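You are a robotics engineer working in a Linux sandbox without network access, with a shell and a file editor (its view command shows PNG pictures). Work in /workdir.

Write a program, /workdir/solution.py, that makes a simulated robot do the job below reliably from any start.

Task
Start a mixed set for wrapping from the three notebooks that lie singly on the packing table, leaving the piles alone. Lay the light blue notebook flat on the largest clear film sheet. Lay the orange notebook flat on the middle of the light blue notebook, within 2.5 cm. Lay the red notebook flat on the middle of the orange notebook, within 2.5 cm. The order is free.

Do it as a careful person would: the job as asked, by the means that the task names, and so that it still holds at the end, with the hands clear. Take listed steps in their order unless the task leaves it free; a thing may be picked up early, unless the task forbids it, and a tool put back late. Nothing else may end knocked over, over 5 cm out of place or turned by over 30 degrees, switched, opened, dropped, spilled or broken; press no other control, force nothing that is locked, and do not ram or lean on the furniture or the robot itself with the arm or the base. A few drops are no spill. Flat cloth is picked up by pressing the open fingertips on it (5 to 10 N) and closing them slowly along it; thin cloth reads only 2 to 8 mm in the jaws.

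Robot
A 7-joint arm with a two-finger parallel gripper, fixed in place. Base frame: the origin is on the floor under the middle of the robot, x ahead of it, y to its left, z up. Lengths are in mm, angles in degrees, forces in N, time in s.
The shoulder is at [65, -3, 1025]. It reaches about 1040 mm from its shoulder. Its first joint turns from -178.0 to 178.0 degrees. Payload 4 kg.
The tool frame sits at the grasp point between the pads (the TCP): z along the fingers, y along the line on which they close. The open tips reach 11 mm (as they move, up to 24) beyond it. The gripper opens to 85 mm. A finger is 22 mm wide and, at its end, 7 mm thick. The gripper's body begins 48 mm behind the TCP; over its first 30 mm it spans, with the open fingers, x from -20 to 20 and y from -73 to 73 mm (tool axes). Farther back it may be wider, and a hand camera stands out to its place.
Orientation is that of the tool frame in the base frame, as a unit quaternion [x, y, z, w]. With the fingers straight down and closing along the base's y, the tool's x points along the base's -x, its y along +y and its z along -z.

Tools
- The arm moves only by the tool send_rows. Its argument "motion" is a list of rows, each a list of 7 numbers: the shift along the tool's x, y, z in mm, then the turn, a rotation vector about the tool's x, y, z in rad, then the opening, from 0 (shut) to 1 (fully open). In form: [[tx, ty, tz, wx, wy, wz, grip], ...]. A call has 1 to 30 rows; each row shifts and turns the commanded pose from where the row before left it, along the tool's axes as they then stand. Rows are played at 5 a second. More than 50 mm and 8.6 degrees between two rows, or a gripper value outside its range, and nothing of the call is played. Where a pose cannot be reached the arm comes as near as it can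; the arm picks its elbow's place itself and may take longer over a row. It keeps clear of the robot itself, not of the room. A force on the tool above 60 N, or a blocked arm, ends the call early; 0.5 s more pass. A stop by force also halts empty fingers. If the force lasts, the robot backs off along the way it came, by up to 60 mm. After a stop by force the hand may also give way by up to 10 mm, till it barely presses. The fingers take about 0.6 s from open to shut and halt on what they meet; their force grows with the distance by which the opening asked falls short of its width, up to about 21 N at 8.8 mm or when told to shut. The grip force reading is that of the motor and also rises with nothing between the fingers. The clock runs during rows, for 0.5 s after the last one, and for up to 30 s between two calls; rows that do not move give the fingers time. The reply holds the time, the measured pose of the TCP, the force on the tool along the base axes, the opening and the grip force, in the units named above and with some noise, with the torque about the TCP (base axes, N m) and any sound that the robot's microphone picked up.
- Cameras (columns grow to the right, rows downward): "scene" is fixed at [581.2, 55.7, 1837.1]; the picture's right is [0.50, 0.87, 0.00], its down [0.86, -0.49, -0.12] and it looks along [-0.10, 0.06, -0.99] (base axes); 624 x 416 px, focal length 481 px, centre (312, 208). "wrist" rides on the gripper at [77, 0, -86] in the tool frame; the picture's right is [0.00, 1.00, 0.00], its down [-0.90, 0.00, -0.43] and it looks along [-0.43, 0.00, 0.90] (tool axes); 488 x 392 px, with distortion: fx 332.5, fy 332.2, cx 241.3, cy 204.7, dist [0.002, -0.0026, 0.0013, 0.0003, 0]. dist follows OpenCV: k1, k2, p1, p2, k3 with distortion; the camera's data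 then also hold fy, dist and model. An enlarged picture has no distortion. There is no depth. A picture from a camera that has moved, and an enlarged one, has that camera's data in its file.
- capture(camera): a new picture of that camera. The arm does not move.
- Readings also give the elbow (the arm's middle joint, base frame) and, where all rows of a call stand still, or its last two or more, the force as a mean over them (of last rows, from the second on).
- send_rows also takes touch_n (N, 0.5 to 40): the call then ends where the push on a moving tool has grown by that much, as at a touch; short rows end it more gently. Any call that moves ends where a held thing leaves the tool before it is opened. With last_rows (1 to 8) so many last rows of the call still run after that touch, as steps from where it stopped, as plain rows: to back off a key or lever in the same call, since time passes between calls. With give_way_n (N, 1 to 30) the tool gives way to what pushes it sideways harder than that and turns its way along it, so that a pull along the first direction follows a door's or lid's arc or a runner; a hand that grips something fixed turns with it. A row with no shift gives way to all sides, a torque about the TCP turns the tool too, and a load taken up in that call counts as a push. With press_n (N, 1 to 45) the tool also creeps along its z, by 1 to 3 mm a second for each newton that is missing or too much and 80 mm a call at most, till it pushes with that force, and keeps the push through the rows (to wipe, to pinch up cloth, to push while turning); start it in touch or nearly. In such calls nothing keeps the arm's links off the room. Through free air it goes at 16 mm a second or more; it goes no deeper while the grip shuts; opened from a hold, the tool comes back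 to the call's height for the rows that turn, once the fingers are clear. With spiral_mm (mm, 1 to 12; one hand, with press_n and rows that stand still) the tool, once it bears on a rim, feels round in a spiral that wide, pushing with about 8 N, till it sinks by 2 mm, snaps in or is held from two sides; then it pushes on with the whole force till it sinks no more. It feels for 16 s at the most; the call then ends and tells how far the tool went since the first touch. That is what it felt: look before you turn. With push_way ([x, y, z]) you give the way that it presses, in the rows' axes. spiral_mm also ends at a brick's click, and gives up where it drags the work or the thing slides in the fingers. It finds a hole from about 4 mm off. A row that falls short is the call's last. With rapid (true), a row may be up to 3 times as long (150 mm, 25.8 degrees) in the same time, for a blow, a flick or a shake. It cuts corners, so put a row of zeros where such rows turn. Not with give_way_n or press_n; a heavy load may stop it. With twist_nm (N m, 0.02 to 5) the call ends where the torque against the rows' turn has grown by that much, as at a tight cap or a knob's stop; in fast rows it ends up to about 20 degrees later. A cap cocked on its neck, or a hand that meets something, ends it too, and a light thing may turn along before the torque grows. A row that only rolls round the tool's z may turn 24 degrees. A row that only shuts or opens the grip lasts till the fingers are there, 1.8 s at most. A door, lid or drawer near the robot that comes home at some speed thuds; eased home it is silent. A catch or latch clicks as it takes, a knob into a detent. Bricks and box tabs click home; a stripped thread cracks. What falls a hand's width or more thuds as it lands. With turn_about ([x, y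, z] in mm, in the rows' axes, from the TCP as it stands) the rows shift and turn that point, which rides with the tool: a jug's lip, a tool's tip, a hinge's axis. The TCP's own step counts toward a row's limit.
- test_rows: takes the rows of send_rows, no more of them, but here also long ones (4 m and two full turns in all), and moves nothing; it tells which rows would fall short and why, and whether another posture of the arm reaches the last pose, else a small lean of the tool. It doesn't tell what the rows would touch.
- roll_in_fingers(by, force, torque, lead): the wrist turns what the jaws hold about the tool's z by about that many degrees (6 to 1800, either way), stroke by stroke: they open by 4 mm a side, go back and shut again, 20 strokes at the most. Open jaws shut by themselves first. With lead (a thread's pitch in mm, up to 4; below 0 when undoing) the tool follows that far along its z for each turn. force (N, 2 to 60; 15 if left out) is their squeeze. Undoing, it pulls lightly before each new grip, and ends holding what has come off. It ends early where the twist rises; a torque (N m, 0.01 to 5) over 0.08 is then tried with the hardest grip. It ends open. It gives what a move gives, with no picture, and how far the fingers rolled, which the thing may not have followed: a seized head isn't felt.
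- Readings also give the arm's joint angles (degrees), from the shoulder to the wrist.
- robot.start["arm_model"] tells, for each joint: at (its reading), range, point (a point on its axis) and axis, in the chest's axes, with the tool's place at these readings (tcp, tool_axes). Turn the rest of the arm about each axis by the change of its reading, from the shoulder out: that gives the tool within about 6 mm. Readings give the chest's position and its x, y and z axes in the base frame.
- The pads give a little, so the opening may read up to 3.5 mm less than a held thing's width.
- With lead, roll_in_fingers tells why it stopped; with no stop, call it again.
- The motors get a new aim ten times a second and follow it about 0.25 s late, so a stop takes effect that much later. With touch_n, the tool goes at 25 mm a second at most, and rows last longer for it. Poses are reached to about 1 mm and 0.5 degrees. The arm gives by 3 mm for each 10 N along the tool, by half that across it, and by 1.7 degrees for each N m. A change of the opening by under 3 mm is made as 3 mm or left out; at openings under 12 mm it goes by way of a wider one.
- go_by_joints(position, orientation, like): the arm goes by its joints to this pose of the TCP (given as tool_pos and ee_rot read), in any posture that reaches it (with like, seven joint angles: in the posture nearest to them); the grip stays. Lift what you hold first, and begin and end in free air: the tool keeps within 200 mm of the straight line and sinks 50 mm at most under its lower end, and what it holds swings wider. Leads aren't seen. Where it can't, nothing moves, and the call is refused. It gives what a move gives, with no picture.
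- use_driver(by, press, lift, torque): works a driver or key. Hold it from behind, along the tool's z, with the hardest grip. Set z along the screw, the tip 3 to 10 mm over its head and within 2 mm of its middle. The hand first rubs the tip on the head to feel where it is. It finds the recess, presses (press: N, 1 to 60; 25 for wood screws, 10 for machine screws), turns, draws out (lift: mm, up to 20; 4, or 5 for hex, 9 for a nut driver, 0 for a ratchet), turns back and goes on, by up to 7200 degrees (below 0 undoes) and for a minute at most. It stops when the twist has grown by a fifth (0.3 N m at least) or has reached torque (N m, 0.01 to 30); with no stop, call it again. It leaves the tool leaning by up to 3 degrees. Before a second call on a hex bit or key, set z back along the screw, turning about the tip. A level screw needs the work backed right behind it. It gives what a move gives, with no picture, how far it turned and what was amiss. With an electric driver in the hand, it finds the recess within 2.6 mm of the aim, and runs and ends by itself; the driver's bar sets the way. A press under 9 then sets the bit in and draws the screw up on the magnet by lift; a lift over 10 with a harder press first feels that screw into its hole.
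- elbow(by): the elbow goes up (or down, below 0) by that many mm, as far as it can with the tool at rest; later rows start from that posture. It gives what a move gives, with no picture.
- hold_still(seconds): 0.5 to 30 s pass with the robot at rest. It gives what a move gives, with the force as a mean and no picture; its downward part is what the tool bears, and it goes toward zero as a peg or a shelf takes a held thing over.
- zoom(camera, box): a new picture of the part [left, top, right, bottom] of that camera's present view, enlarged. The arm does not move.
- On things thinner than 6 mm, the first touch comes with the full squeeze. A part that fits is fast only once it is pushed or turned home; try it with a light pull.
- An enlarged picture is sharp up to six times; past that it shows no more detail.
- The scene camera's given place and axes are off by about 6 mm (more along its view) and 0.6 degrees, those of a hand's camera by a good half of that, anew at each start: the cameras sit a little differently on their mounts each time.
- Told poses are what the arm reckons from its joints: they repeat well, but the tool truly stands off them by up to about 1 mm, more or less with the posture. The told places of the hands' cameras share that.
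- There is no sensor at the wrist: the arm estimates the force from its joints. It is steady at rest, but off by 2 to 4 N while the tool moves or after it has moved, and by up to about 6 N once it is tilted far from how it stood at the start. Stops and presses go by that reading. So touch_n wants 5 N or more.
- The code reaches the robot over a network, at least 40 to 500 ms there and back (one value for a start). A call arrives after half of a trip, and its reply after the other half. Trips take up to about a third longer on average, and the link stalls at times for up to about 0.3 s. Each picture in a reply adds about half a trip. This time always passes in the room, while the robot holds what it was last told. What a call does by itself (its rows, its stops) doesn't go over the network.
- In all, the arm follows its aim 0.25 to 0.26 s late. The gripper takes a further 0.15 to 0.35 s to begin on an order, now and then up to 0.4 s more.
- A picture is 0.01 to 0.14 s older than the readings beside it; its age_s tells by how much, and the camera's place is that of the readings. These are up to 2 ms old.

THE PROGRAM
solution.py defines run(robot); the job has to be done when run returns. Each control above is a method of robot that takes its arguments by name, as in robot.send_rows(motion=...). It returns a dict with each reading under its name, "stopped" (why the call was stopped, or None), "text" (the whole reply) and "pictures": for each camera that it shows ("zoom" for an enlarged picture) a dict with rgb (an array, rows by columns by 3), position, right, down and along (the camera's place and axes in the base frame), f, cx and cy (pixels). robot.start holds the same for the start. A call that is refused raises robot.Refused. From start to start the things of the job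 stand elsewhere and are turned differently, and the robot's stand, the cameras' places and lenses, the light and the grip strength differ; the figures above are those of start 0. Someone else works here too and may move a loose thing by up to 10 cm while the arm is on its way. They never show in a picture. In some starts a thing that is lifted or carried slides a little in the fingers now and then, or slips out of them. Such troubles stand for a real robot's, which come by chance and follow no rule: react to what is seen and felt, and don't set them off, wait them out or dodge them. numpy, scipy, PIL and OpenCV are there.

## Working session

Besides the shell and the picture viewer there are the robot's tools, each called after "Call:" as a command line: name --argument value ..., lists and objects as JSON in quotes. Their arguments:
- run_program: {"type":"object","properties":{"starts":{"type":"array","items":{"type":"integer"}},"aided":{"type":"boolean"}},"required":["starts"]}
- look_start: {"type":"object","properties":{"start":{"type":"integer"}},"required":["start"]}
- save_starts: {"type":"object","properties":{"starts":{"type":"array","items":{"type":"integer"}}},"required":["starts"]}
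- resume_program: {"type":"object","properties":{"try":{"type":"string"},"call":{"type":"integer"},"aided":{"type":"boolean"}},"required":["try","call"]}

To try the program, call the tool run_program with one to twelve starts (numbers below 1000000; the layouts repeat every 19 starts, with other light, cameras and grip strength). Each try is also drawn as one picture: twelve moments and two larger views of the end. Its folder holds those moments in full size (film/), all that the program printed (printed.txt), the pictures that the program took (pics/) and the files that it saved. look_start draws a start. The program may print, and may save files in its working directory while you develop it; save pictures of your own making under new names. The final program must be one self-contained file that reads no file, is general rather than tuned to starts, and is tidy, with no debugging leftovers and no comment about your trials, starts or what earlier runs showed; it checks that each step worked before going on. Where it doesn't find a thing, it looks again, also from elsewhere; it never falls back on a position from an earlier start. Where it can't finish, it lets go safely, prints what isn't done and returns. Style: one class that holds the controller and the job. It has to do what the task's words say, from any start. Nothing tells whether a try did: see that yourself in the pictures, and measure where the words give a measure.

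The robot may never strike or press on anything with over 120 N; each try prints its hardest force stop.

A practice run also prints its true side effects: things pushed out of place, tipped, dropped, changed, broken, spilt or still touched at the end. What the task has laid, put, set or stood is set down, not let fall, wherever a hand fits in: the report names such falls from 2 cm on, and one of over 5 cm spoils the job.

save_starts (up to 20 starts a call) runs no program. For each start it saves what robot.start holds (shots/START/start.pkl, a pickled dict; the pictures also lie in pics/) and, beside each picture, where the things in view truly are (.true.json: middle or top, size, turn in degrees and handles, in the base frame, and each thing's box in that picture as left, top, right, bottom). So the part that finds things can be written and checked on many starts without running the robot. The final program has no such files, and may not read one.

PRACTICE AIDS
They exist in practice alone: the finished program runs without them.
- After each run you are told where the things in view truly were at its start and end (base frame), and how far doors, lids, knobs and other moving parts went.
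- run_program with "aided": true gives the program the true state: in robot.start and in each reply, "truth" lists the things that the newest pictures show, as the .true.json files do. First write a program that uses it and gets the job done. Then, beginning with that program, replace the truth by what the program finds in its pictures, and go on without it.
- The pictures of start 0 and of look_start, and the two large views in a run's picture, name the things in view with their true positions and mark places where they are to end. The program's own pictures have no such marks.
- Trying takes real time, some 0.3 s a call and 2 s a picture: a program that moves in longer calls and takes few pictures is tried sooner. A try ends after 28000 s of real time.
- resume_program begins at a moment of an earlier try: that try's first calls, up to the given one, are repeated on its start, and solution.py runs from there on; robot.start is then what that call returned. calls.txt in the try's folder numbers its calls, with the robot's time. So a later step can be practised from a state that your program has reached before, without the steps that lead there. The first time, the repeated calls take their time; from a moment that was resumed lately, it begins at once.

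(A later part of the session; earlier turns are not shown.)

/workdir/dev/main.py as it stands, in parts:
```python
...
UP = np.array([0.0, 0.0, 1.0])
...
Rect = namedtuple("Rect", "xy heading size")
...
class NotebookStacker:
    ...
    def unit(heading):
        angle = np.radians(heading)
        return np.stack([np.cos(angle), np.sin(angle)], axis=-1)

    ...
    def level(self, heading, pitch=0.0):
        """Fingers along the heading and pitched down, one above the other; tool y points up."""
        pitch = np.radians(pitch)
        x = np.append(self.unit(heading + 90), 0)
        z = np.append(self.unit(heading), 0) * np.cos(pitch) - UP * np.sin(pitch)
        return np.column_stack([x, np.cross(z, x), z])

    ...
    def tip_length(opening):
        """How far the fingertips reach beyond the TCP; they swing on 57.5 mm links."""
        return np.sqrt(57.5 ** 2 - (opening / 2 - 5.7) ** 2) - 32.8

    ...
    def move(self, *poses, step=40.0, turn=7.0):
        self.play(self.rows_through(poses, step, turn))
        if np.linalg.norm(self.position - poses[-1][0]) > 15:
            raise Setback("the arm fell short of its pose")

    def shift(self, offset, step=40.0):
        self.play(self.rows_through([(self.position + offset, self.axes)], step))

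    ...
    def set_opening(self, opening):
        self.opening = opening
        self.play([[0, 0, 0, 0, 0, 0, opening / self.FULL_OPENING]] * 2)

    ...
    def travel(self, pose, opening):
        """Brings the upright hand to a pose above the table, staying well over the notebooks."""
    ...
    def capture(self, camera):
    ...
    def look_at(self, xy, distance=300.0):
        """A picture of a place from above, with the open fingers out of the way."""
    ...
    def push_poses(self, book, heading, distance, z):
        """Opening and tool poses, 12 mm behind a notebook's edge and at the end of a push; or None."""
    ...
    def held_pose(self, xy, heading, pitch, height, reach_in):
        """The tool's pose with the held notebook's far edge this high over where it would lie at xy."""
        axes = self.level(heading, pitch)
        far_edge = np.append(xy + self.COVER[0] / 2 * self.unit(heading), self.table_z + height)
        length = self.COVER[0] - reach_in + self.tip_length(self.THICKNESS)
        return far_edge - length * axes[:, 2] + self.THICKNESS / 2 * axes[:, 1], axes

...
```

```bash
cd /workdir && sed -n 445,605p dev/main.py
```

```text
    def same_place(self, a, b, distance, turn):
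        return np.linalg.norm(a.xy - b.xy) < distance and abs(self.wrap(a.heading - b.heading, 180)) < turn

    def singles(self, besides):
        return [name for name in self.ORDER if name != besides and name not in self.stacked]

    def refresh_singles(self, besides):
        """Looks again at any other single notebook that the overhead camera shows in a new place."""
        picture = self.capture("scene")
        for colour in self.singles(besides):
            book = self.find_book(picture, colour, self.table_z + self.THICKNESS)
            if colour not in self.books or (book and not self.same_place(book, self.books[colour], 32, 10)):
                if book:
                    self.books[colour] = book
                self.locate(colour)

    def refresh_covered(self, colour, upper, picture):
        """Checks, by what shows of it, where a stacked notebook lies under or beside another."""
        known = self.books[colour]
        book = self.find_book(picture, colour, self.top_z(colour, known.xy), known.xy, least_seen=0.1)
        if book is not None and not self.same_place(book, known, 12, 15):
            self.books[colour] = book
        elif book is None and 22 < np.linalg.norm(upper.xy - known.xy) < 60:
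            self.books[colour] = upper
        return self.books[colour]

    # ------------------------------------------------------------------ planning slides

    def sample_paths(self, keys, count):
        """Poses along paths of two legs each; keys is [path, start | corner | end, x | y | heading]."""
        share = np.linspace(0, 1, count)[1:, None]
        return np.concatenate([keys[:, leg, None] + share * (keys[:, leg + 1] - keys[:, leg])[:, None]
                               for leg in (0, 1)], axis=1)

    def path_costs(self, book, keys, obstacles):
        """Length of each path, more where it passes close to things; infinite where it is blocked."""
        legs = np.diff(keys, axis=1)
        lengths, turns = np.linalg.norm(legs[..., :2], axis=-1), np.abs(legs[..., 2])
        costs = lengths.sum(axis=1) + (turns ** 2 / (lengths + 1)).sum(axis=1) * 5
        costs[(turns > 0.4 * lengths + 1).any(axis=1)] = np.inf     # the fingertips would slip round
        for obstacle in obstacles:
            free = np.flatnonzero(np.isfinite(costs))
            poses = self.sample_paths(keys[free], 20)
            gaps = self.gap(Rect(poses[..., :2], poses[..., 2], self.OUTLINE), obstacle)
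            needed = min(12.0, self.gap(self.outline(book), obstacle) - 0.5)
            costs[free] += np.where(gaps.min(axis=1) < needed, np.inf, 8 * np.maximum(30 - gaps, 0).mean(axis=1))
        return costs

    def open_spots(self):
        """Places on the working part of the table where a notebook may lie or pass."""
        spots = self.on_table(*np.meshgrid(np.arange(90.0, 361, 30), np.arange(60.0, 691, 30))).reshape(-1, 2)
        return spots[np.linalg.norm(spots - self.SHOULDER[:2], axis=1) < 830]

    def plan_to_edge(self, book, obstacles):
        """Key poses that slide a notebook to overhang the front edge end on, or None."""
        turn = self.wrap(self.edge_heading - book.heading, 180)
        stations = self.on_table(np.full_like(self.STATIONS, self.STATION_DEPTH), self.STATIONS)
        keys = np.array([[[*book.xy, book.heading], [*corner, book.heading + share * turn],
                          [*station, book.heading + turn]]
                         for station in stations for corner in [(book.xy + station) / 2, *self.open_spots()]
                         for share in ((0, 0.25, 0.5, 0.75, 1) if abs(turn) > 10 else (0.5,))])
        costs = self.path_costs(book, keys, obstacles) + 0.6 * np.abs(keys[:, 2, 1] - 470)
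        return keys[costs.argmin()] if np.isfinite(costs.min()) else None

    def plan_out_of_way(self, book, obstacles, lane):
        """Key poses that slide a notebook clear of the poses in lane, or None."""
        spots = self.open_spots()
        parked = Rect(spots[:, None], book.heading, self.OUTLINE)
        spots = spots[self.gap(parked, Rect(lane[:, :2], lane[:, 2], self.OUTLINE)).min(axis=1) > 35]
        if not len(spots):
            return None
        keys = np.array([[[*xy, book.heading] for xy in (book.xy, (book.xy + spot) / 2, spot)] for spot in spots])
        costs = self.path_costs(book, keys, obstacles)
        return keys[costs.argmin()] if np.isfinite(costs.min()) else None

    def obstacles(self, colour, ignoring=()):
        return [self.film] + [self.outline(book) for name, book in self.books.items()
                              if name != colour and name not in ignoring]

    def push_poses(self, book, heading, distance, z):
        """Opening and tool poses, 12 mm behind a notebook's edge and at the end of a push; or None."""
        lengthwise = abs(self.wrap(heading - book.heading, 180)) < 45
        opening, half = (50.0, self.COVER[0] / 2) if lengthwise else (70.0, self.COVER[1] / 2 + 2)
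        outward = abs(self.wrap(heading - self.bearing(book.xy)))
        for facing, front in ((heading, 2 * self.FINGER_HALF_WIDTH), (heading + 180, 0.0))[::1 if outward < 90 else -1]:
            poses = [self.fingertip_pose(book.xy + (travel - half - front) * self.unit(heading), z, facing, opening)
                     for travel in (-14.0, distance)]
            if None in poses or abs(self.wrap(facing - self.bearing(book.xy))) > 140:
                continue
            if front == 0 or all(axes[2, 0] < 0.15 for _, axes in poses):
                return opening, poses
        return None

    def plan_off_film(self, colour):
        """The first of at most two straight pushes that leave a notebook on the bare table, or None."""
        book = self.books[colour]
        others = {name: self.outline(other) for name, other in self.books.items() if name != colour}

        def cost_of(start, heading, distance):
            if self.push_poses(start, heading, distance, self.table_z) is None:
                return np.inf
            way = np.linspace(0, distance, 12)[:, None] * self.unit(heading)
            behind = self.half_extent(self.outline(start), heading) + 23
            fingers = Rect(start.xy - behind * self.unit(heading), heading, (24.0, 86.0))
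            cost = distance + 60
            for name, other in others.items():
                gaps = self.gap(Rect(start.xy + way, start.heading, self.OUTLINE), other)
                if gaps.min() < min(6.0, gaps[0] - 0.5):
                    cost += np.inf if name in self.stacked else 300 - 10 * gaps.min()
                if self.gap(fingers, other) < 0:
                    cost += 400
            return cost if 75 < self.depth(start.xy + way[-1]) < 430 else np.inf

        def last_push(start, heading):
            distances = np.arange(20.0, 480.0, 10.0)
            ends = Rect(start.xy + distances[:, None] * self.unit(heading), start.heading, self.OUTLINE)
            free = (ends.xy - self.film.xy) @ self.unit(self.edge_heading + 90) > 150
            free &= self.gap(ends, self.film) > 14
            for other in others.values():
                free &= (self.gap(ends, other) > 6) | (self.gap(self.outline(book), other) > -8)
            distance = distances[free.argmax()]
            return (cost_of(start, heading, distance) if free.any() else np.inf), heading, distance

        headings = book.heading + np.arange(0, 360, 90)
        plans = [last_push(book, heading) for heading in headings]
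        for heading in headings:
            for distance in np.arange(30.0, 211.0, 30.0):
                first = cost_of(book, heading, distance)
                if first < min(plans)[0]:
                    moved = book._replace(xy=book.xy + distance * self.unit(heading))
                    plans.append((first + min(last_push(moved, heading + side)[0] for side in (90, -90)),
                                  heading, distance))
        cost, heading, distance = min(plans)
        return (heading, distance) if np.isfinite(cost) else None

    # ------------------------------------------------------------------ handling

    def push(self, colour, heading, distance, layers_below=0):
        """Pushes a notebook by its edge with both fingertips, which puts no load on what is under it."""
        floor = self.table_z + layers_below * self.THICKNESS
        plan = self.push_poses(self.books[colour], heading, distance, floor)
        if plan is None:
            raise Setback(f"the {colour} notebook cannot be pushed from that side")
        opening, (start, end) = plan
        if layers_below:
            self.travel((start[0] + 55 * UP, start[1]), opening)
            self.move((start[0] + 14 * UP, start[1]), step=16.0)
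            if self.feel((start[0][2] + 2.5 - self.position[2]) * UP):
                raise Setback("something is in the way of the fingers")
            clearance = 2.5
        else:
            clearance = self.touch_down(start, opening, margin=16.0) + 2.5
            self.shift(7 * UP)
        self.move((start[0] + clearance * UP, start[1]), step=8.0)
        self.move((end[0] + clearance * UP, end[1]), step=5.0 if layers_below else 12.0)
        self.books[colour] = self.books[colour]._replace(xy=self.books[colour].xy + distance * self.unit(heading))
        self.shift(np.append(-6 * self.unit(heading), 0))

    def drag_poses(self, path, z):
        """Opening and tool poses that keep both fingertips on a notebook along a path, or None."""
```

```bash
cd /workdir && cat runs/011_start0/calls.txt | cut -c1-150 | sed -n 1,200p; ls runs/011_start0/pics | grep -v json
```

```text
1 6.7 s go_by_joints
2 7.9 s send_rows
3 8.4 s capture
4 9.1 s capture
5 14.3 s send_rows
6 14.8 s capture
7 15.6 s capture
8 20.3 s send_rows
9 20.8 s capture
10 23.3 s send_rows
11 23.9 s capture
12 24.7 s capture
13 28.1 s send_rows
14 28.6 s capture
15 31.6 s send_rows
16 33.1 s send_rows
17 36.0 s send_rows
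18 36.5 s capture
19 38.4 s send_rows
20 41.4 s send_rows
21 44.4 s send_rows
22 45.6 s send_rows
23 48.0 s send_rows
24 51.8 s send_rows
25 52.2 s capture
26 58.0 s send_rows
27 60.6 s send_rows
28 63.7 s send_rows
29 65.7 s send_rows
30 67.7 s send_rows
31 71.7 s send_rows
32 73.3 s send_rows
33 73.7 s capture
34 75.8 s send_rows
35 78.3 s send_rows
36 81.5 s send_rows
37 83.1 s send_rows
38 86.5 s send_rows
39 87.0 s capture
40 89.8 s send_rows
41 90.3 s capture
42 91.2 s capture
43 95.3 s send_rows
44 95.9 s capture
45 98.6 s send_rows
46 100.4 s send_rows
47 102.5 s send_rows
48 103.0 s capture
49 104.8 s send_rows
50 107.5 s send_rows
51 110.0 s send_rows
52 111.3 s send_rows
53 113.7 s send_rows
54 116.1 s send_rows
55 116.5 s capture
56 120.4 s send_rows
57 122.2 s send_rows
58 125.0 s send_rows
59 126.8 s send_rows
60 128.8 s send_rows
61 133.2 s send_rows
62 133.9 s capture
63 135.8 s send_rows
64 136.2 s capture
65 138.0 s send_rows
66 141.3 s send_rows
67 144.8 s send_rows
68 146.2 s send_rows
69 149.2 s send_rows
70 149.8 s capture
71 152.8 s send_rows
72 154.4 s send_rows
73 156.1 s send_rows
74 157.4 s send_rows
75 159.6 s send_rows
76 160.8 s send_rows
77 163.2 s send_rows
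78 165.9 s send_rows
79 166.3 s capture
80 167.2 s capture
81 171.8 s send_rows
82 172.3 s capture
83 174.8 s send_rows
84 176.6 s send_rows
85 178.7 s send_rows
86 179.1 s capture
87 181.0 s send_rows
88 183.6 s send_rows
89 186.2 s send_rows
90 187.6 s send_rows
91 189.2 s send_rows
92 190.9 s send_rows
93 191.4 s capture
94 195.2 s send_rows
95 197.0 s send_rows
96 199.9 s send_rows
97 201.8 s send_rows
98 203.8 s send_rows
99 209.0 s send_rows
100 209.5 s capture
101 212.8 s send_rows
102 213.3 s capture
103 215.3 s send_rows
104 218.7 s send_rows
105 221.9 s send_rows
106 223.4 s send_rows
107 227.4 s send_rows
108 227.9 s capture
109 230.1 s send_rows
110 231.7 s send_rows
111 233.5 s send_rows
112 234.7 s send_rows
113 238.2 s send_rows
114 239.5 s send_rows
115 241.3 s send_rows
116 243.1 s send_rows
117 243.6 s capture
000_scene.png
000_wrist.png
004_wrist.png
005_scene.png
008_wrist.png
009_scene.png
011_wrist.png
014_wrist.png
015_scene.png
017_wrist.png
022_wrist.png
032_wrist.png
043_wrist.png
051_wrist.png
053_wrist.png
054_scene.png
056_wrist.png
061_wrist.png
070_wrist.png
079_wrist.png
082_wrist.png
090_wrist.png
101_wrist.png
102_scene.png
104_wrist.png
109_wrist.png
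117_wrist.png
126_wrist.png
128_wrist.png
135_wrist.png
145_wrist.png
```

```bash
cd /workdir && cat dev/cat.py && python dev/cat.py 3 runs/011_start0/pics/{043,079,082,090,101,126}_wrist.png
```

```text
import sys,cv2,numpy as np
n=int(sys.argv[1]); ims=[cv2.imread(f) for f in sys.argv[2:]]
h=max(i.shape[0] for i in ims); w=max(i.shape[1] for i in ims)
ims=[cv2.copyMakeBorder(i,0,h-i.shape[0],0,w-i.shape[1],0) for i in ims]
while len(ims)%n: ims.append(ims[0]*0)
cv2.imwrite('/workdir/dev/o.png',np.vstack([np.hstack(ims[i:i+n]) for i in range(0,len(ims),n)]))
```

View /workdir/dev/o.png

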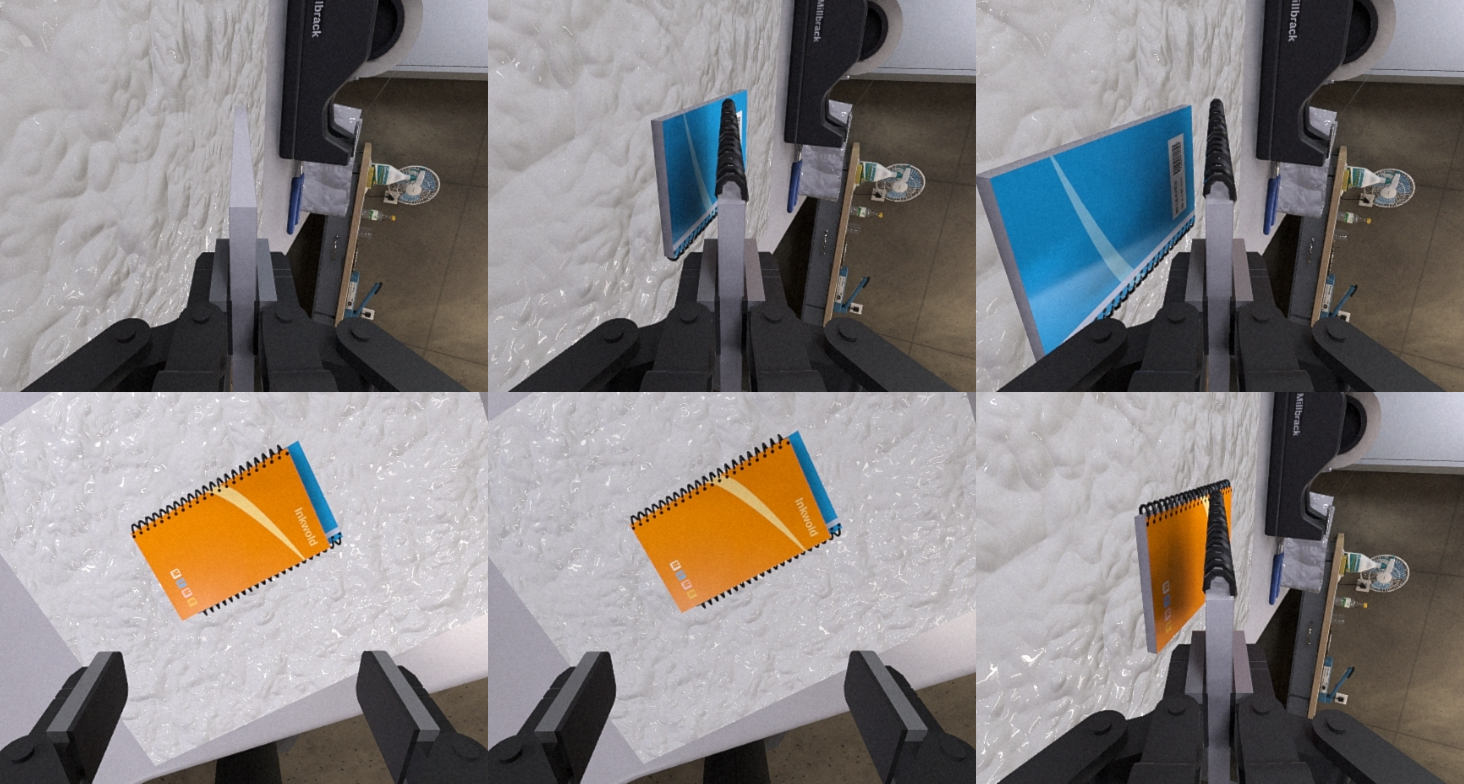

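```bash
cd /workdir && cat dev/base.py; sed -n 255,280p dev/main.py
```

```text
import numpy as np, cv2, pickle
from scipy.spatial.transform import Rotation as Rot
np.set_printoptions(precision=1,suppress=True,linewidth=160)
def down(yaw):
    c,s=np.cos(np.radians(yaw)),np.sin(np.radians(yaw))
    return np.array([[-c,-s,0],[-s,c,0],[0,0,-1.]]).T
def side(az,pitch,cam):
    a,p=np.radians(az),np.radians(pitch)
    z=np.array([np.cos(a)*np.cos(p),np.sin(a)*np.cos(p),-np.sin(p)])
    x=cam*np.array([-np.sin(a),np.cos(a),0.])
    return np.array([x,np.cross(z,x),z]).T
class B:
    def __init__(s,robot):
        s.r=robot; s.g=1.0; s.take(robot.start); s.n=0
    def take(s,r):
        s.last=r; s.p=np.array(r['tool_pos'],float); s.R=Rot.from_quat(r['ee_rot']).as_matrix(); return r
    def show(s,tag=''):
        r=s.last
        print(tag,'t',r['time'],'p',s.p,'z',np.round(s.R[:,2],3).tolist(),'F',r['wrist_force'],'w',r['width'],r['finger_force'],'q',r['joint angles'],'stop',r['stopped'])
    def rows(s,poses,step=40,turn=8):
        p,R=s.p,s.R; out=[]
        for P,Q in poses:
            P=np.array(P,float); Q=R if Q is None else Q
            rv=Rot.from_matrix(R.T@Q).as_rotvec()
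            n=max(1,int(np.ceil(max(np.linalg.norm(P-p)/step,np.degrees(np.linalg.norm(rv))/turn))))
            d=(P-p)/n; dR=Rot.from_rotvec(rv/n).as_matrix()
            for i in range(n):
                out.append([*map(float,R.T@d),*map(float,rv/n),s.g]); R=R@dR
            p=P
        return out
    def path(s,poses,step=40,turn=8,**k):
        rows=s.rows(poses,step,turn)
        for i in range(0,len(rows),30):
            r=s.take(s.r.send_rows(motion=rows[i:i+30],**k))
            if r['stopped']: break
        return r
    def move(s,P,Q=None,step=40,turn=8,**k): return s.path([(P,Q)],step,turn,**k)
    def grip(s,g,n=2):
        s.g=g; return s.take(s.r.send_rows(motion=[[0,0,0,0,0,0,g]]*n))
    def joints(s,P,Q,like=None):
        k={} if like is None else {'like':[float(v) for v in like]}
        return s.take(s.r.go_by_joints(position=[float(v) for v in P],orientation=Rot.from_matrix(Q).as_quat().tolist(),**k))
    def cap(s,c): return s.r.capture(camera=c)
    def truth(s):
        r=s.r.capture(camera='scene')
        return {t['name']:t for t in r['truth']} if isinstance(r['truth'],list) else r['truth']
def lean(az,l):
    a,l=np.radians(az),np.radians(l)
    u=np.array([np.cos(a),np.sin(a),0]); up=np.array([0,0,1.])
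    z=u*np.sin(l)-up*np.cos(l); x=u*np.cos(l)+up*np.sin(l)
    return np.array([x,np.cross(z,x),z]).T
def tipz(w): return 11.2-44+np.sqrt(57.5**2-(37-(85.4-w)/2)**2)
def tr(b,n):
    t=b.truth().get(n)
    print('   TRUE',n,None if t is None else {k:t.get(k) for k in('centre','yaw','tilt','foot_top_z')}); return t
def lay(b,c,az,zs,N,d=64,log=True):
    up=np.array([0,0,1.]); u=np.array([np.cos(np.radians(az)),np.sin(np.radians(az)),0])
    F=np.array([c[0],c[1],zs])+73*u
    th0=22; Q=side(az,th0,1); n=-Q[:,1] if Q[2,1]<0 else Q[:,1]
    P=F-(d+73)*Q[:,2]+3.5*n
    b.move(P+[0,0,25],Q); b.show('above')
    b.move(P,Q,step=8); b.show('down')
    if log: tr(b,N)
    s0=tipz(7)-(d-73)
    poses=[];ws=[]
    for k in np.linspace(0,1,11)[1:]:
        th=th0+(42-th0)*k; w=7+(40-7)*min(1,k*1.5); s=s0+(14-s0)*k
        h1=2.5+7.5*np.cos(np.radians(42))+14*np.sin(np.radians(42))
        h=146*np.sin(np.radians(th0))*(1-k)+h1*k
        Np=F-u*np.sqrt(146**2-h*h)+up*h
        Q=side(az,th,1); n=-Q[:,1] if Q[2,1]<0 else Q[:,1]
        poses.append((Np-(tipz(w)-s)*Q[:,2]+w/2*n,Q)); ws.append(w)
    for part in (slice(0,5),slice(5,10)):
        rows=b.rows(poses[part])
        for r,w in zip(rows,ws[part]): r[6]=w/85
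        b.g=rows[-1][6]
        b.take(b.r.send_rows(motion=rows)); b.show('lower')
        if log: tr(b,N); b.cap('wrist')
    b.move(b.p-u*25,step=4); b.show('out')
    if log: tr(b,N); b.cap('wrist')
    b.move(b.p-u*10+up*80); b.show('up'); tr(b,N)
def lay2(b,c,az,zs,N,d=64,th0=20,th1=30,w1=36,s1=20,log=True):
    up=np.array([0,0,1.]); u=np.array([np.cos(np.radians(az)),np.sin(np.radians(az)),0])
    F=np.array([c[0],c[1],zs])+73*u
    Q=side(az,th0,1); n=-Q[:,1] if Q[2,1]<0 else Q[:,1]
    P=F-(d+73)*Q[:,2]+3.5*n
    b.move(P+[0,0,25],Q); b.show('above')
    b.move(P,Q,step=8); b.show('down')
    if log: tr(b,N)
    s0=tipz(7)-(d-73)
    poses=[];ws=[]
    for k in np.linspace(0,1,9)[1:]:
        th=th0+(th1-th0)*k; w=7+(w1-7)*min(1,k*1.5); s=s0+(s1-s0)*k
        h1=2.5+7.5*np.cos(np.radians(th1))+s1*np.sin(np.radians(th1))
        h=146*np.sin(np.radians(th0))*(1-k)+h1*k
        Np=F-u*np.sqrt(146**2-h*h)+up*h
        Q=side(az,th,1); n=-Q[:,1] if Q[2,1]<0 else Q[:,1]
        poses.append((Np-(tipz(w)-s)*Q[:,2]+w/2*n,Q)); ws.append(w)
    for part in ([slice(i,i+2) for i in range(0,8,2)] if log else [slice(0,8)]):
        rows=b.rows(poses[part])
        for r,w in zip(rows,ws[part]): r[6]=w/85
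        b.g=rows[-1][6]
        b.take(b.r.send_rows(motion=rows)); b.show('lower')
        if log: tr(b,N)
    if log: b.cap('wrist')
    for i in range(3):
        b.move(b.p-u*9,step=4); b.show('out')
        if log: tr(b,N)
    b.move(b.p-u*10+up*80); b.show('up'); tr(b,N)
def film(b):
    t=b.truth().get('wrapping film'); print('   FILM',t and (t['centre'],t['own_corners'],t['lies_open']))
def pdrag(b,a,c,ztop,az=0,l=0,f=10,w=44):
    Q=lean(az,l); off=Q@np.array([-11 if l>0 else 0,0,tipz(w)])
    A=np.array([*a,ztop])-off; Cc=np.array([*c,ztop])-off
    b.g=w/85; b.move(A+[0,0,50],Q); b.move(A+[0,0,8]); b.move(A-[0,0,6],step=3,touch_n=5); b.show('touch')
    b.take(b.r.send_rows(motion=[[0,0,0,0,0,0,b.g]]*3,press_n=f))
    b.move([Cc[0],Cc[1],b.p[2]],step=12,press_n=f); b.show('dragged')
    b.move(b.p+[0,0,120]); b.move([400,450,1000],lean(40,0))
        return rgb, cv2.remap(picture["clear"], pixels, None, cv2.INTER_NEAREST) > 0

    @staticmethod
    def table_brightness(picture):
        rgb = picture["rgb"].astype(np.float32)
        value = rgb.max(axis=2)
        return np.percentile(value[value - rgb.min(axis=2) < 0.2 * value + 1], 80)

    def colour_masks(self, picture, rgb):
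        hue = cv2.cvtColor(rgb / 255, cv2.COLOR_RGB2HSV)[..., 0]
        vivid = np.ptp(rgb, axis=2) > np.maximum(0.36 * self.table_brightness(picture), 0.38 * rgb.max(axis=2))
        return {colour: vivid & (np.abs(self.wrap(hue - middle)) < span)
                for colour, (middle, span) in self.HUES.items()}

    def fit_rectangle(self, votes, middle, cell, size):
        """Lays a rectangle on a map of votes (+1 for, -1 against, 0 unseen).

        Returns it with the shares of its area for and against, and of its surround for.
        """
        half = votes.shape[0] // 2
        inner = tuple(2 * round((side / cell - 1) / 2) + 1 for side in size)
        outer = tuple(side + 2 * max(2, round(0.08 * size[1] / cell)) for side in inner)

        def turned(heading):
            matrix = cv2.getRotationMatrix2D((half, half), heading, 1)
            return cv2.warpAffine(votes, matrix, votes.shape)
```

```bash
cd /workdir && cat > dev/exp_lay.py <<'EOF'

def run(robot):
    np.set_printoptions(precision=1,suppress=True)
    s=NotebookStacker(robot); s.opening=0; s.holding=True
    heading=np.degrees(np.arctan2(s.axes[1,2],s.axes[0,2])); reach_in=33.0
    far=s.position+(146-reach_in+s.tip_length(7.2))*s.axes[:,2]-3.6*s.axes[:,1]
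    s.table_z=far[2]-23.2; xy=far[:2]-73*s.unit(heading)
    print('table_z',s.table_z,'xy',xy,'heading',heading)
    u=np.append(s.unit(heading),0)
    def T(tag):
        r=robot.capture(camera='wrist'); t={t['name']:t for t in r['truth']}
        o=t.get('orange notebook'); b=t.get('light blue notebook')
        print(tag,o and (round((np.array(o['centre'])[:2]-xy)@u[:2],1),o['centre'],o['tilt']),b and b['centre'],s.position,r['width'],r['wrist_force'])
    T('above')
    self=s; height=7.5
    self.move(self.held_pose(xy, heading, self.LANDING_PITCH, height, reach_in), step=7.0); T('down')
    self.holding = False
    length, along = self.COVER[0], np.append(self.unit(heading), 0)
    far_edge = np.append(xy, self.table_z + height) + length / 2 * along
    cosine, sine = self.unit(self.PARTING_PITCH)
    first = (self.LANDING_PITCH, reach_in, length * np.sin(np.radians(self.LANDING_PITCH)))
    last = (self.PARTING_PITCH, 20.0, 2.5 + self.FINGER_THICKNESS * cosine + 20.0 * sine)
    poses = []
    for share, (pitch, on_pad, lift) in zip(np.linspace(0, 1, 9)[1:], np.linspace(first, last, 9)[1:]):
        axes, opening = self.level(heading, pitch), np.interp(share, (0, 0.67), (self.THICKNESS, 36.0))
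        near_edge = far_edge - np.sqrt(length ** 2 - lift ** 2) * along + lift * UP
        poses.append((near_edge - (self.tip_length(opening) - on_pad) * axes[:, 2] + opening / 2 * axes[:, 1],
                      axes, opening))
    self.move(*poses); T('lowered')
    for i in range(5):
        self.shift(-8*along,step=4.0); T('out')
EOF
cat dev/main.py dev/exp_lay.py > solution.py
```

```text
(no output)
```

Call:
resume_program --try "011_start0" --call 63 --aided true

```text
start 0: the program crashed; ended at 137 s after 1 calls; force stops 0; side effects: set is still touched; set doesn't lie flat; picture: runs/012_start0/film.png
truly, at the start (base frame, mm): light blue notebook middle [562.0, 105.0, 763.0], turned 171.0 degrees; wrapping film middle [625.0, -208.0, 760.0], its own corners [[422.0, -28.0, 760.0], [487.0, -442.0, 760.0], [828.0, -388.0, 760.0], [763.0, 26.0, 760.0]], 100% lying open; orange notebook middle [662.0, 342.0, 764.0], turned -90.0 degrees; red notebook middle [645.0, 590.0, 764.0], turned -90.0 degrees
truly, at the end (base frame, mm): light blue notebook middle [623.0, -199.0, 764.0], turned 9.0 degrees; wrapping film middle [625.0, -205.0, 760.0], its own corners [[421.0, -25.0, 760.0], [488.0, -440.0, 760.0], [829.0, -385.0, 760.0], [762.0, 29.0, 760.0]], 100% lying open; orange notebook middle [630.0, -200.0, 813.0], turned -171.0 degrees; red notebook middle [645.0, 590.0, 764.0], turned -90.0 degrees; cover of the light blue notebook middle [627.0, -199.0, 767.0], turned to -0.0 degrees (shut 0.0, open 170.0); folded film sheet middle [996.0, -195.0, 760.0], its own corners [[873.0, -65.0, 760.0], [873.0, -65.0, 761.0], [1158.0, -120.0, 760.0], [1158.0, -120.0, 760.0]], 52% lying open; strip of tape middle [637.0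, -533.0, 854.0], turned -82.0 degrees; tape dispenser middle [724.0, -521.0, 828.0], turned -82.0 degrees; tape roll middle [774.0, -514.0, 846.0], turned to -0.0 degrees (shut 0.0, open 360.0); small film sheet middle [1016.0, -8.0, 760.0], its own corners [[898.0, 117.0, 760.0], [860.0, -79.0, 760.0], [1135.0, -132.0, 760.0], [1173.0, 64.0, 760.0]], 100% lying open
truly, parts that move: cover of the light blue notebook turns from 0 (shut) to 170 (open) degrees: -0 at the start, -0 to -0 on the way, -0 at the end; tape roll turns from 0 (shut) to 360 (open) degrees: -0 at the start, -0 to -0 on the way, -0 at the end
table_z 759.3524402408542 xy [ 630.2 -196.5] heading -80.90621754133832
Traceback (most recent call last):
  File "solution.py", line 858, in run
    T('above')
    ~^^^^^^^^^
  File "solution.py", line 857, in T
    print(tag,o and (round((np.array(o['centre'])[:2]-xy)@u[:2],1),o['centre'],o['tilt']),b and b['centre'],s.position,r['width'],r['wrist_force'])
                                                                                                                       ~^^^^^^^^^
KeyError: 'width'
```

```bash
cd /workdir && sed -i "s/r\['width'\],r\['wrist_force'\]/s.reply['width'],s.reply['wrist_force']/" dev/exp_lay.py && cat dev/main.py dev/exp_lay.py > solution.py
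```

```text
(no output)
```

Call:
resume_program --try "011_start0" --call 63 --aided true

```text
start 0: the program ran to its end; ended at 155 s after 15 calls; force stops 0; side effects: none; picture: runs/013_start0/film.png
truly, at the start (base frame, mm): light blue notebook middle [562.0, 105.0, 763.0], turned 171.0 degrees; wrapping film middle [625.0, -208.0, 760.0], its own corners [[422.0, -28.0, 760.0], [487.0, -442.0, 760.0], [828.0, -388.0, 760.0], [763.0, 26.0, 760.0]], 100% lying open; orange notebook middle [662.0, 342.0, 764.0], turned -90.0 degrees; red notebook middle [645.0, 590.0, 764.0], turned -90.0 degrees
truly, at the end (base frame, mm): light blue notebook middle [624.0, -198.0, 764.0], turned 9.0 degrees; wrapping film middle [625.0, -205.0, 760.0], its own corners [[421.0, -25.0, 760.0], [488.0, -440.0, 760.0], [829.0, -385.0, 760.0], [762.0, 29.0, 760.0]], 100% lying open; orange notebook middle [628.0, -187.0, 771.0], turned -171.0 degrees; red notebook middle [645.0, 590.0, 764.0], turned -90.0 degrees; cover of the light blue notebook middle [628.0, -197.0, 767.0], turned to -0.0 degrees (shut 0.0, open 170.0); folded film sheet middle [996.0, -195.0, 760.0], its own corners [[873.0, -65.0, 760.0], [873.0, -65.0, 761.0], [1158.0, -120.0, 760.0], [1158.0, -120.0, 760.0]], 52% lying open; small film sheet middle [1016.0, -8.0, 760.0], its own corners [[898.0, 117.0, 760.0], [860.0, -79.0, 760.0], [1135.0, -132.0, 760.0], [1173.0, 64.0, 760.0]], 100% lying open; tape dispenser middle [724.0, -521.0, 828.0], turned -82.0 degrees
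truly, parts that move: cover of the light blue notebook turns from 0 (shut) to 170 (open) degrees: -0 at the start, -0 to -0 on the way, -0 at the end; tape roll turns from 0 (shut) to 360 (open) degrees: -0 at the start, -0 to -0 on the way, -0 at the end
table_z 759.3524402408542 xy [ 630.2 -196.5] heading -80.90621754133832
above (np.float64(3.4), [630.0, -200.0, 813.0], 21) [623.0, -199.0, 764.0] [ 621.7 -143.3  836. ] 7.0 [1.3, 3.6, -2.3]
down (np.float64(3.4), [630.0, -200.0, 798.0], 21) [623.0, -199.0, 764.0] [ 621.4 -143.1  819.3] 7.0 [0.7, 3.3, -1.7]
lowered (np.float64(-8.8), [628.0, -188.0, 782.0], 9) [624.0, -198.0, 764.0] [ 619.5 -130.8  802.9] 37.1 [1.2, 2.5, -2.4]
out (np.float64(-9.8), [628.0, -187.0, 780.0], 7) [624.0, -198.0, 764.0] [ 618.  -123.4  802.9] 37.1 [0.9, 3.0, -2.0]
out (np.float64(-10.8), [628.0, -186.0, 778.0], 6) [624.0, -198.0, 764.0] [ 617.2 -115.3  802.7] 37.1 [0.5, 3.5, -1.5]
out (np.float64(-11.7), [628.0, -185.0, 777.0], 4) [624.0, -198.0, 764.0] [ 615.8 -107.6  803.3] 37.1 [0.0, 3.2, -1.3]
out (np.float64(-9.8), [628.0, -187.0, 771.0], 0) [624.0, -198.0, 764.0] [ 615.  -100.4  803.9] 37.1 [0.5, 3.1, -1.7]
out (np.float64(-9.8), [628.0, -187.0, 771.0], 0) [624.0, -198.0, 764.0] [613.8 -91.7 803.7] 37.1 [0.5, 2.9, -1.4]
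```

```bash
cd /workdir && python - <<'EOF'
s=open('dev/exp_lay.py').read()
a=s.index("    cosine, sine")
s=s[:a]+'''    def resting(pitch, opening, lift):
        axes = self.level(heading, pitch)
        near_edge = far_edge - np.sqrt(length ** 2 - lift ** 2) * along + lift * UP
        return near_edge - (self.tip_length(opening) - reach_in) * axes[:, 2] + opening / 2 * axes[:, 1], axes, opening
    cosine, sine = self.unit(self.PARTING_PITCH)
    first = (self.LANDING_PITCH, 15.0, length * np.sin(np.radians(self.LANDING_PITCH)))
    last = (self.PARTING_PITCH, 36.0, 2.5 + self.FINGER_THICKNESS * cosine + reach_in * sine)
    self.set_opening(15.0); T('opened')
    self.move(*[resting(*k) for k in np.linspace(first,last,7)[1:]]); T('lowered')
    self.shift(-55*along,step=5.0); T('out')
'''
open('dev/exp_lay.py','w').write(s)
EOF
cat dev/main.py dev/exp_lay.py > solution.py
```

```text
(no output)
```

Call:
resume_program --try "011_start0" --call 63 --aided true

```text
start 0: the program ran to its end; ended at 149 s after 9 calls; force stops 0; side effects: none; picture: runs/014_start0/film.png
truly, at the start (base frame, mm): light blue notebook middle [562.0, 105.0, 763.0], turned 171.0 degrees; wrapping film middle [625.0, -208.0, 760.0], its own corners [[422.0, -28.0, 760.0], [487.0, -442.0, 760.0], [828.0, -388.0, 760.0], [763.0, 26.0, 760.0]], 100% lying open; orange notebook middle [662.0, 342.0, 764.0], turned -90.0 degrees; red notebook middle [645.0, 590.0, 764.0], turned -90.0 degrees
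truly, at the end (base frame, mm): light blue notebook middle [624.0, -199.0, 764.0], turned 9.0 degrees; wrapping film middle [625.0, -205.0, 760.0], its own corners [[421.0, -25.0, 760.0], [488.0, -440.0, 760.0], [829.0, -385.0, 760.0], [762.0, 29.0, 760.0]], 100% lying open; orange notebook middle [629.0, -193.0, 771.0], turned -171.0 degrees; red notebook middle [645.0, 590.0, 764.0], turned -90.0 degrees; cover of the light blue notebook middle [628.0, -199.0, 767.0], turned to -0.0 degrees (shut 0.0, open 170.0); folded film sheet middle [996.0, -195.0, 760.0], its own corners [[873.0, -65.0, 760.0], [873.0, -65.0, 761.0], [1158.0, -120.0, 760.0], [1158.0, -120.0, 760.0]], 52% lying open; small film sheet middle [1016.0, -8.0, 760.0], its own corners [[898.0, 117.0, 760.0], [860.0, -79.0, 760.0], [1135.0, -132.0, 760.0], [1173.0, 64.0, 760.0]], 100% lying open; tape dispenser middle [724.0, -521.0, 828.0], turned -82.0 degrees
truly, parts that move: cover of the light blue notebook turns from 0 (shut) to 170 (open) degrees: -0 at the start, -0 to -0 on the way, -0 at the end; tape roll turns from 0 (shut) to 360 (open) degrees: -0 at the start, -0 to -0 on the way, -0 at the end
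table_z 759.3524402408542 xy [ 630.2 -196.5] heading -80.90621754133832
above (np.float64(3.4), [630.0, -200.0, 813.0], 21) [623.0, -199.0, 764.0] [ 621.7 -143.3  836. ] 7.0 [1.3, 3.6, -2.3]
down (np.float64(3.4), [630.0, -200.0, 798.0], 21) [623.0, -199.0, 764.0] [ 621.4 -143.1  819.3] 7.0 [0.7, 3.3, -1.7]
opened (np.float64(2.4), [630.0, -199.0, 795.0], 20) [623.0, -199.0, 764.0] [ 621.3 -143.   819.6] 15.6 [0.8, 3.4, -1.2]
lowered (np.float64(0.3), [629.0, -197.0, 783.0], 10) [624.0, -200.0, 764.0] [ 621.4 -143.5  803. ] 36.3 [-0.1, 3.9, -1.5]
out (np.float64(-3.7), [629.0, -193.0, 771.0], 0) [624.0, -199.0, 764.0] [613.4 -88.1 802.7] 36.3 [2.1, 2.7, -2.1]
```

```bash
cd /workdir && ls runs | tail -3 && python - <<'EOF'
import pickle,numpy as np
for i in range(19):
    s=pickle.load(open(f'shots/{i}/start.pkl','rb')); p=s['pictures']['scene']
    print(i,np.round(p['position']),np.round(p['along'],2),round(p['f']),p['rgb'].shape[:2])
EOF
```

```text
012_start0
013_start0
014_start0
0 [ 581.   56. 1837.] [-0.1   0.06 -0.99] 481 (416, 624)
1 [ 288.  117. 1769.] [ 0.12 -0.08 -0.99] 405 (416, 624)
2 [ 567.  -58. 1762.] [-0.09  0.21 -0.97] 371 (416, 624)
3 [ 487.  393. 1817.] [ 0.02 -0.24 -0.97] 325 (416, 624)
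4 [ 583. -205. 1710.] [-0.04  0.27 -0.96] 477 (416, 624)
5 [ 429.  225. 1762.] [ 0.17 -0.21 -0.96] 470 (416, 624)
6 [ 802.  233. 1792.] [-0.3  -0.06 -0.95] 525 (416, 624)
7 [ 327.  367. 1703.] [ 0.21 -0.34 -0.91] 429 (416, 624)
8 [ 631.   71. 1766.] [-0.07  0.   -1.  ] 538 (416, 624)
9 [ 816.   56. 1737.] [-0.17 -0.08 -0.98] 426 (416, 624)
10 [ 761.  -27. 1815.] [-0.28  0.1  -0.96] 539 (416, 624)
11 [ 700.  120. 1806.] [-0.24 -0.05 -0.97] 536 (416, 624)
12 [ 699.  382. 1844.] [-0.19 -0.22 -0.96] 378 (416, 624)
13 [ 742.  -85. 1762.] [-0.3   0.17 -0.94] 428 (416, 624)
14 [ 614.   57. 1852.] [-0.15  0.05 -0.99] 501 (416, 624)
15 [ 716.   30. 1824.] [-0.27  0.12 -0.96] 517 (416, 624)
16 [ 353.  248. 1745.] [ 0.35 -0.2  -0.92] 552 (416, 624)
17 [ 328.  191. 1748.] [ 0.26 -0.18 -0.95] 463 (416, 624)
18 [ 646.  277. 1855.] [-0.11 -0.16 -0.98] 384 (416, 624)
```

```bash
cd /workdir && cat > dev/exp_tap.py <<'EOF'

def run(robot):
    np.set_printoptions(precision=1,suppress=True)
    s=NotebookStacker(robot); s.in_posture=True; s.table_z=759.4
    def T(tag):
        s.look_at(np.array([630.,-190])); r=robot.capture(camera='wrist'); t={t['name']:t for t in r['truth']}
        o=t.get('orange notebook'); b=t.get('light blue notebook')
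        print(tag,o['centre'],o['yaw'],b and (b['centre'],b['yaw']),t['wrapping film']['centre'])
        return Rect(np.array(o['centre'][:2],float),o['yaw']+90,s.COVER)
    book=T('start')
    for heading,dist,step in ((278,14,30.),(98,25,45.),(188,20,30.),(8,20,8.)):
        opening,(start,end)=s.push_poses(book,heading,dist,s.table_z+7.2)
        back=np.append(-16*s.unit(heading),0)
        s.travel((start[0]+55*UP+back,start[1]),opening)
        s.move((start[0]+3.5*UP+back,start[1]),step=12.)
        s.move((end[0]+3.5*UP,end[1]),step=step)
        s.shift(np.append(-6*s.unit(heading),0))
        book=T((heading,dist,step))
EOF
cat dev/main.py dev/exp_tap.py > solution.py
```

```text
(no output)
```

Call:
resume_program --try "011_start0" --call 69 --aided true

```text
start 0: the program ran to its end; ended at 205 s after 35 calls; force stops 0; side effects: none; picture: runs/015_start0/film.png
truly, at the start (base frame, mm): light blue notebook middle [562.0, 105.0, 763.0], turned 171.0 degrees; wrapping film middle [625.0, -208.0, 760.0], its own corners [[422.0, -28.0, 760.0], [487.0, -442.0, 760.0], [828.0, -388.0, 760.0], [763.0, 26.0, 760.0]], 100% lying open; orange notebook middle [662.0, 342.0, 764.0], turned -90.0 degrees; red notebook middle [645.0, 590.0, 764.0], turned -90.0 degrees
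truly, at the end (base frame, mm): light blue notebook middle [634.0, -201.0, 764.0], turned 11.0 degrees; wrapping film middle [625.0, -205.0, 760.0], its own corners [[421.0, -25.0, 760.0], [488.0, -440.0, 760.0], [829.0, -385.0, 760.0], [762.0, 30.0, 760.0]], 100% lying open; orange notebook middle [624.0, -173.0, 771.0], turned -172.0 degrees; red notebook middle [645.0, 590.0, 764.0], turned -90.0 degrees; cover of the light blue notebook middle [638.0, -200.0, 767.0], turned to -0.0 degrees (shut 0.0, open 170.0); tape dispenser middle [724.0, -521.0, 828.0], turned -82.0 degrees
truly, parts that move: cover of the light blue notebook turns from 0 (shut) to 170 (open) degrees: -0 at the start, -0 to -0 on the way, -0 at the end; tape roll turns from 0 (shut) to 360 (open) degrees: -0 at the start, -0 to -0 on the way, -0 at the end
start [628.0, -184.0, 771.0] -172.0 ([623.0, -198.0, 764.0], 10.0) [625.0, -205.0, 760.0]
(278, 14, 30.0) [629.0, -198.0, 771.0] -172.0 ([624.0, -203.0, 764.0], 10.0) [625.0, -205.0, 760.0]
(98, 25, 45.0) [625.0, -173.0, 771.0] -172.0 ([624.0, -202.0, 764.0], 10.0) [625.0, -205.0, 760.0]
(188, 20, 30.0) [604.0, -175.0, 771.0] -172.0 ([620.0, -203.0, 764.0], 12.0) [625.0, -205.0, 760.0]
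(8, 20, 8.0) [624.0, -173.0, 771.0] -172.0 ([634.0, -201.0, 764.0], 11.0) [625.0, -205.0, 760.0]
```

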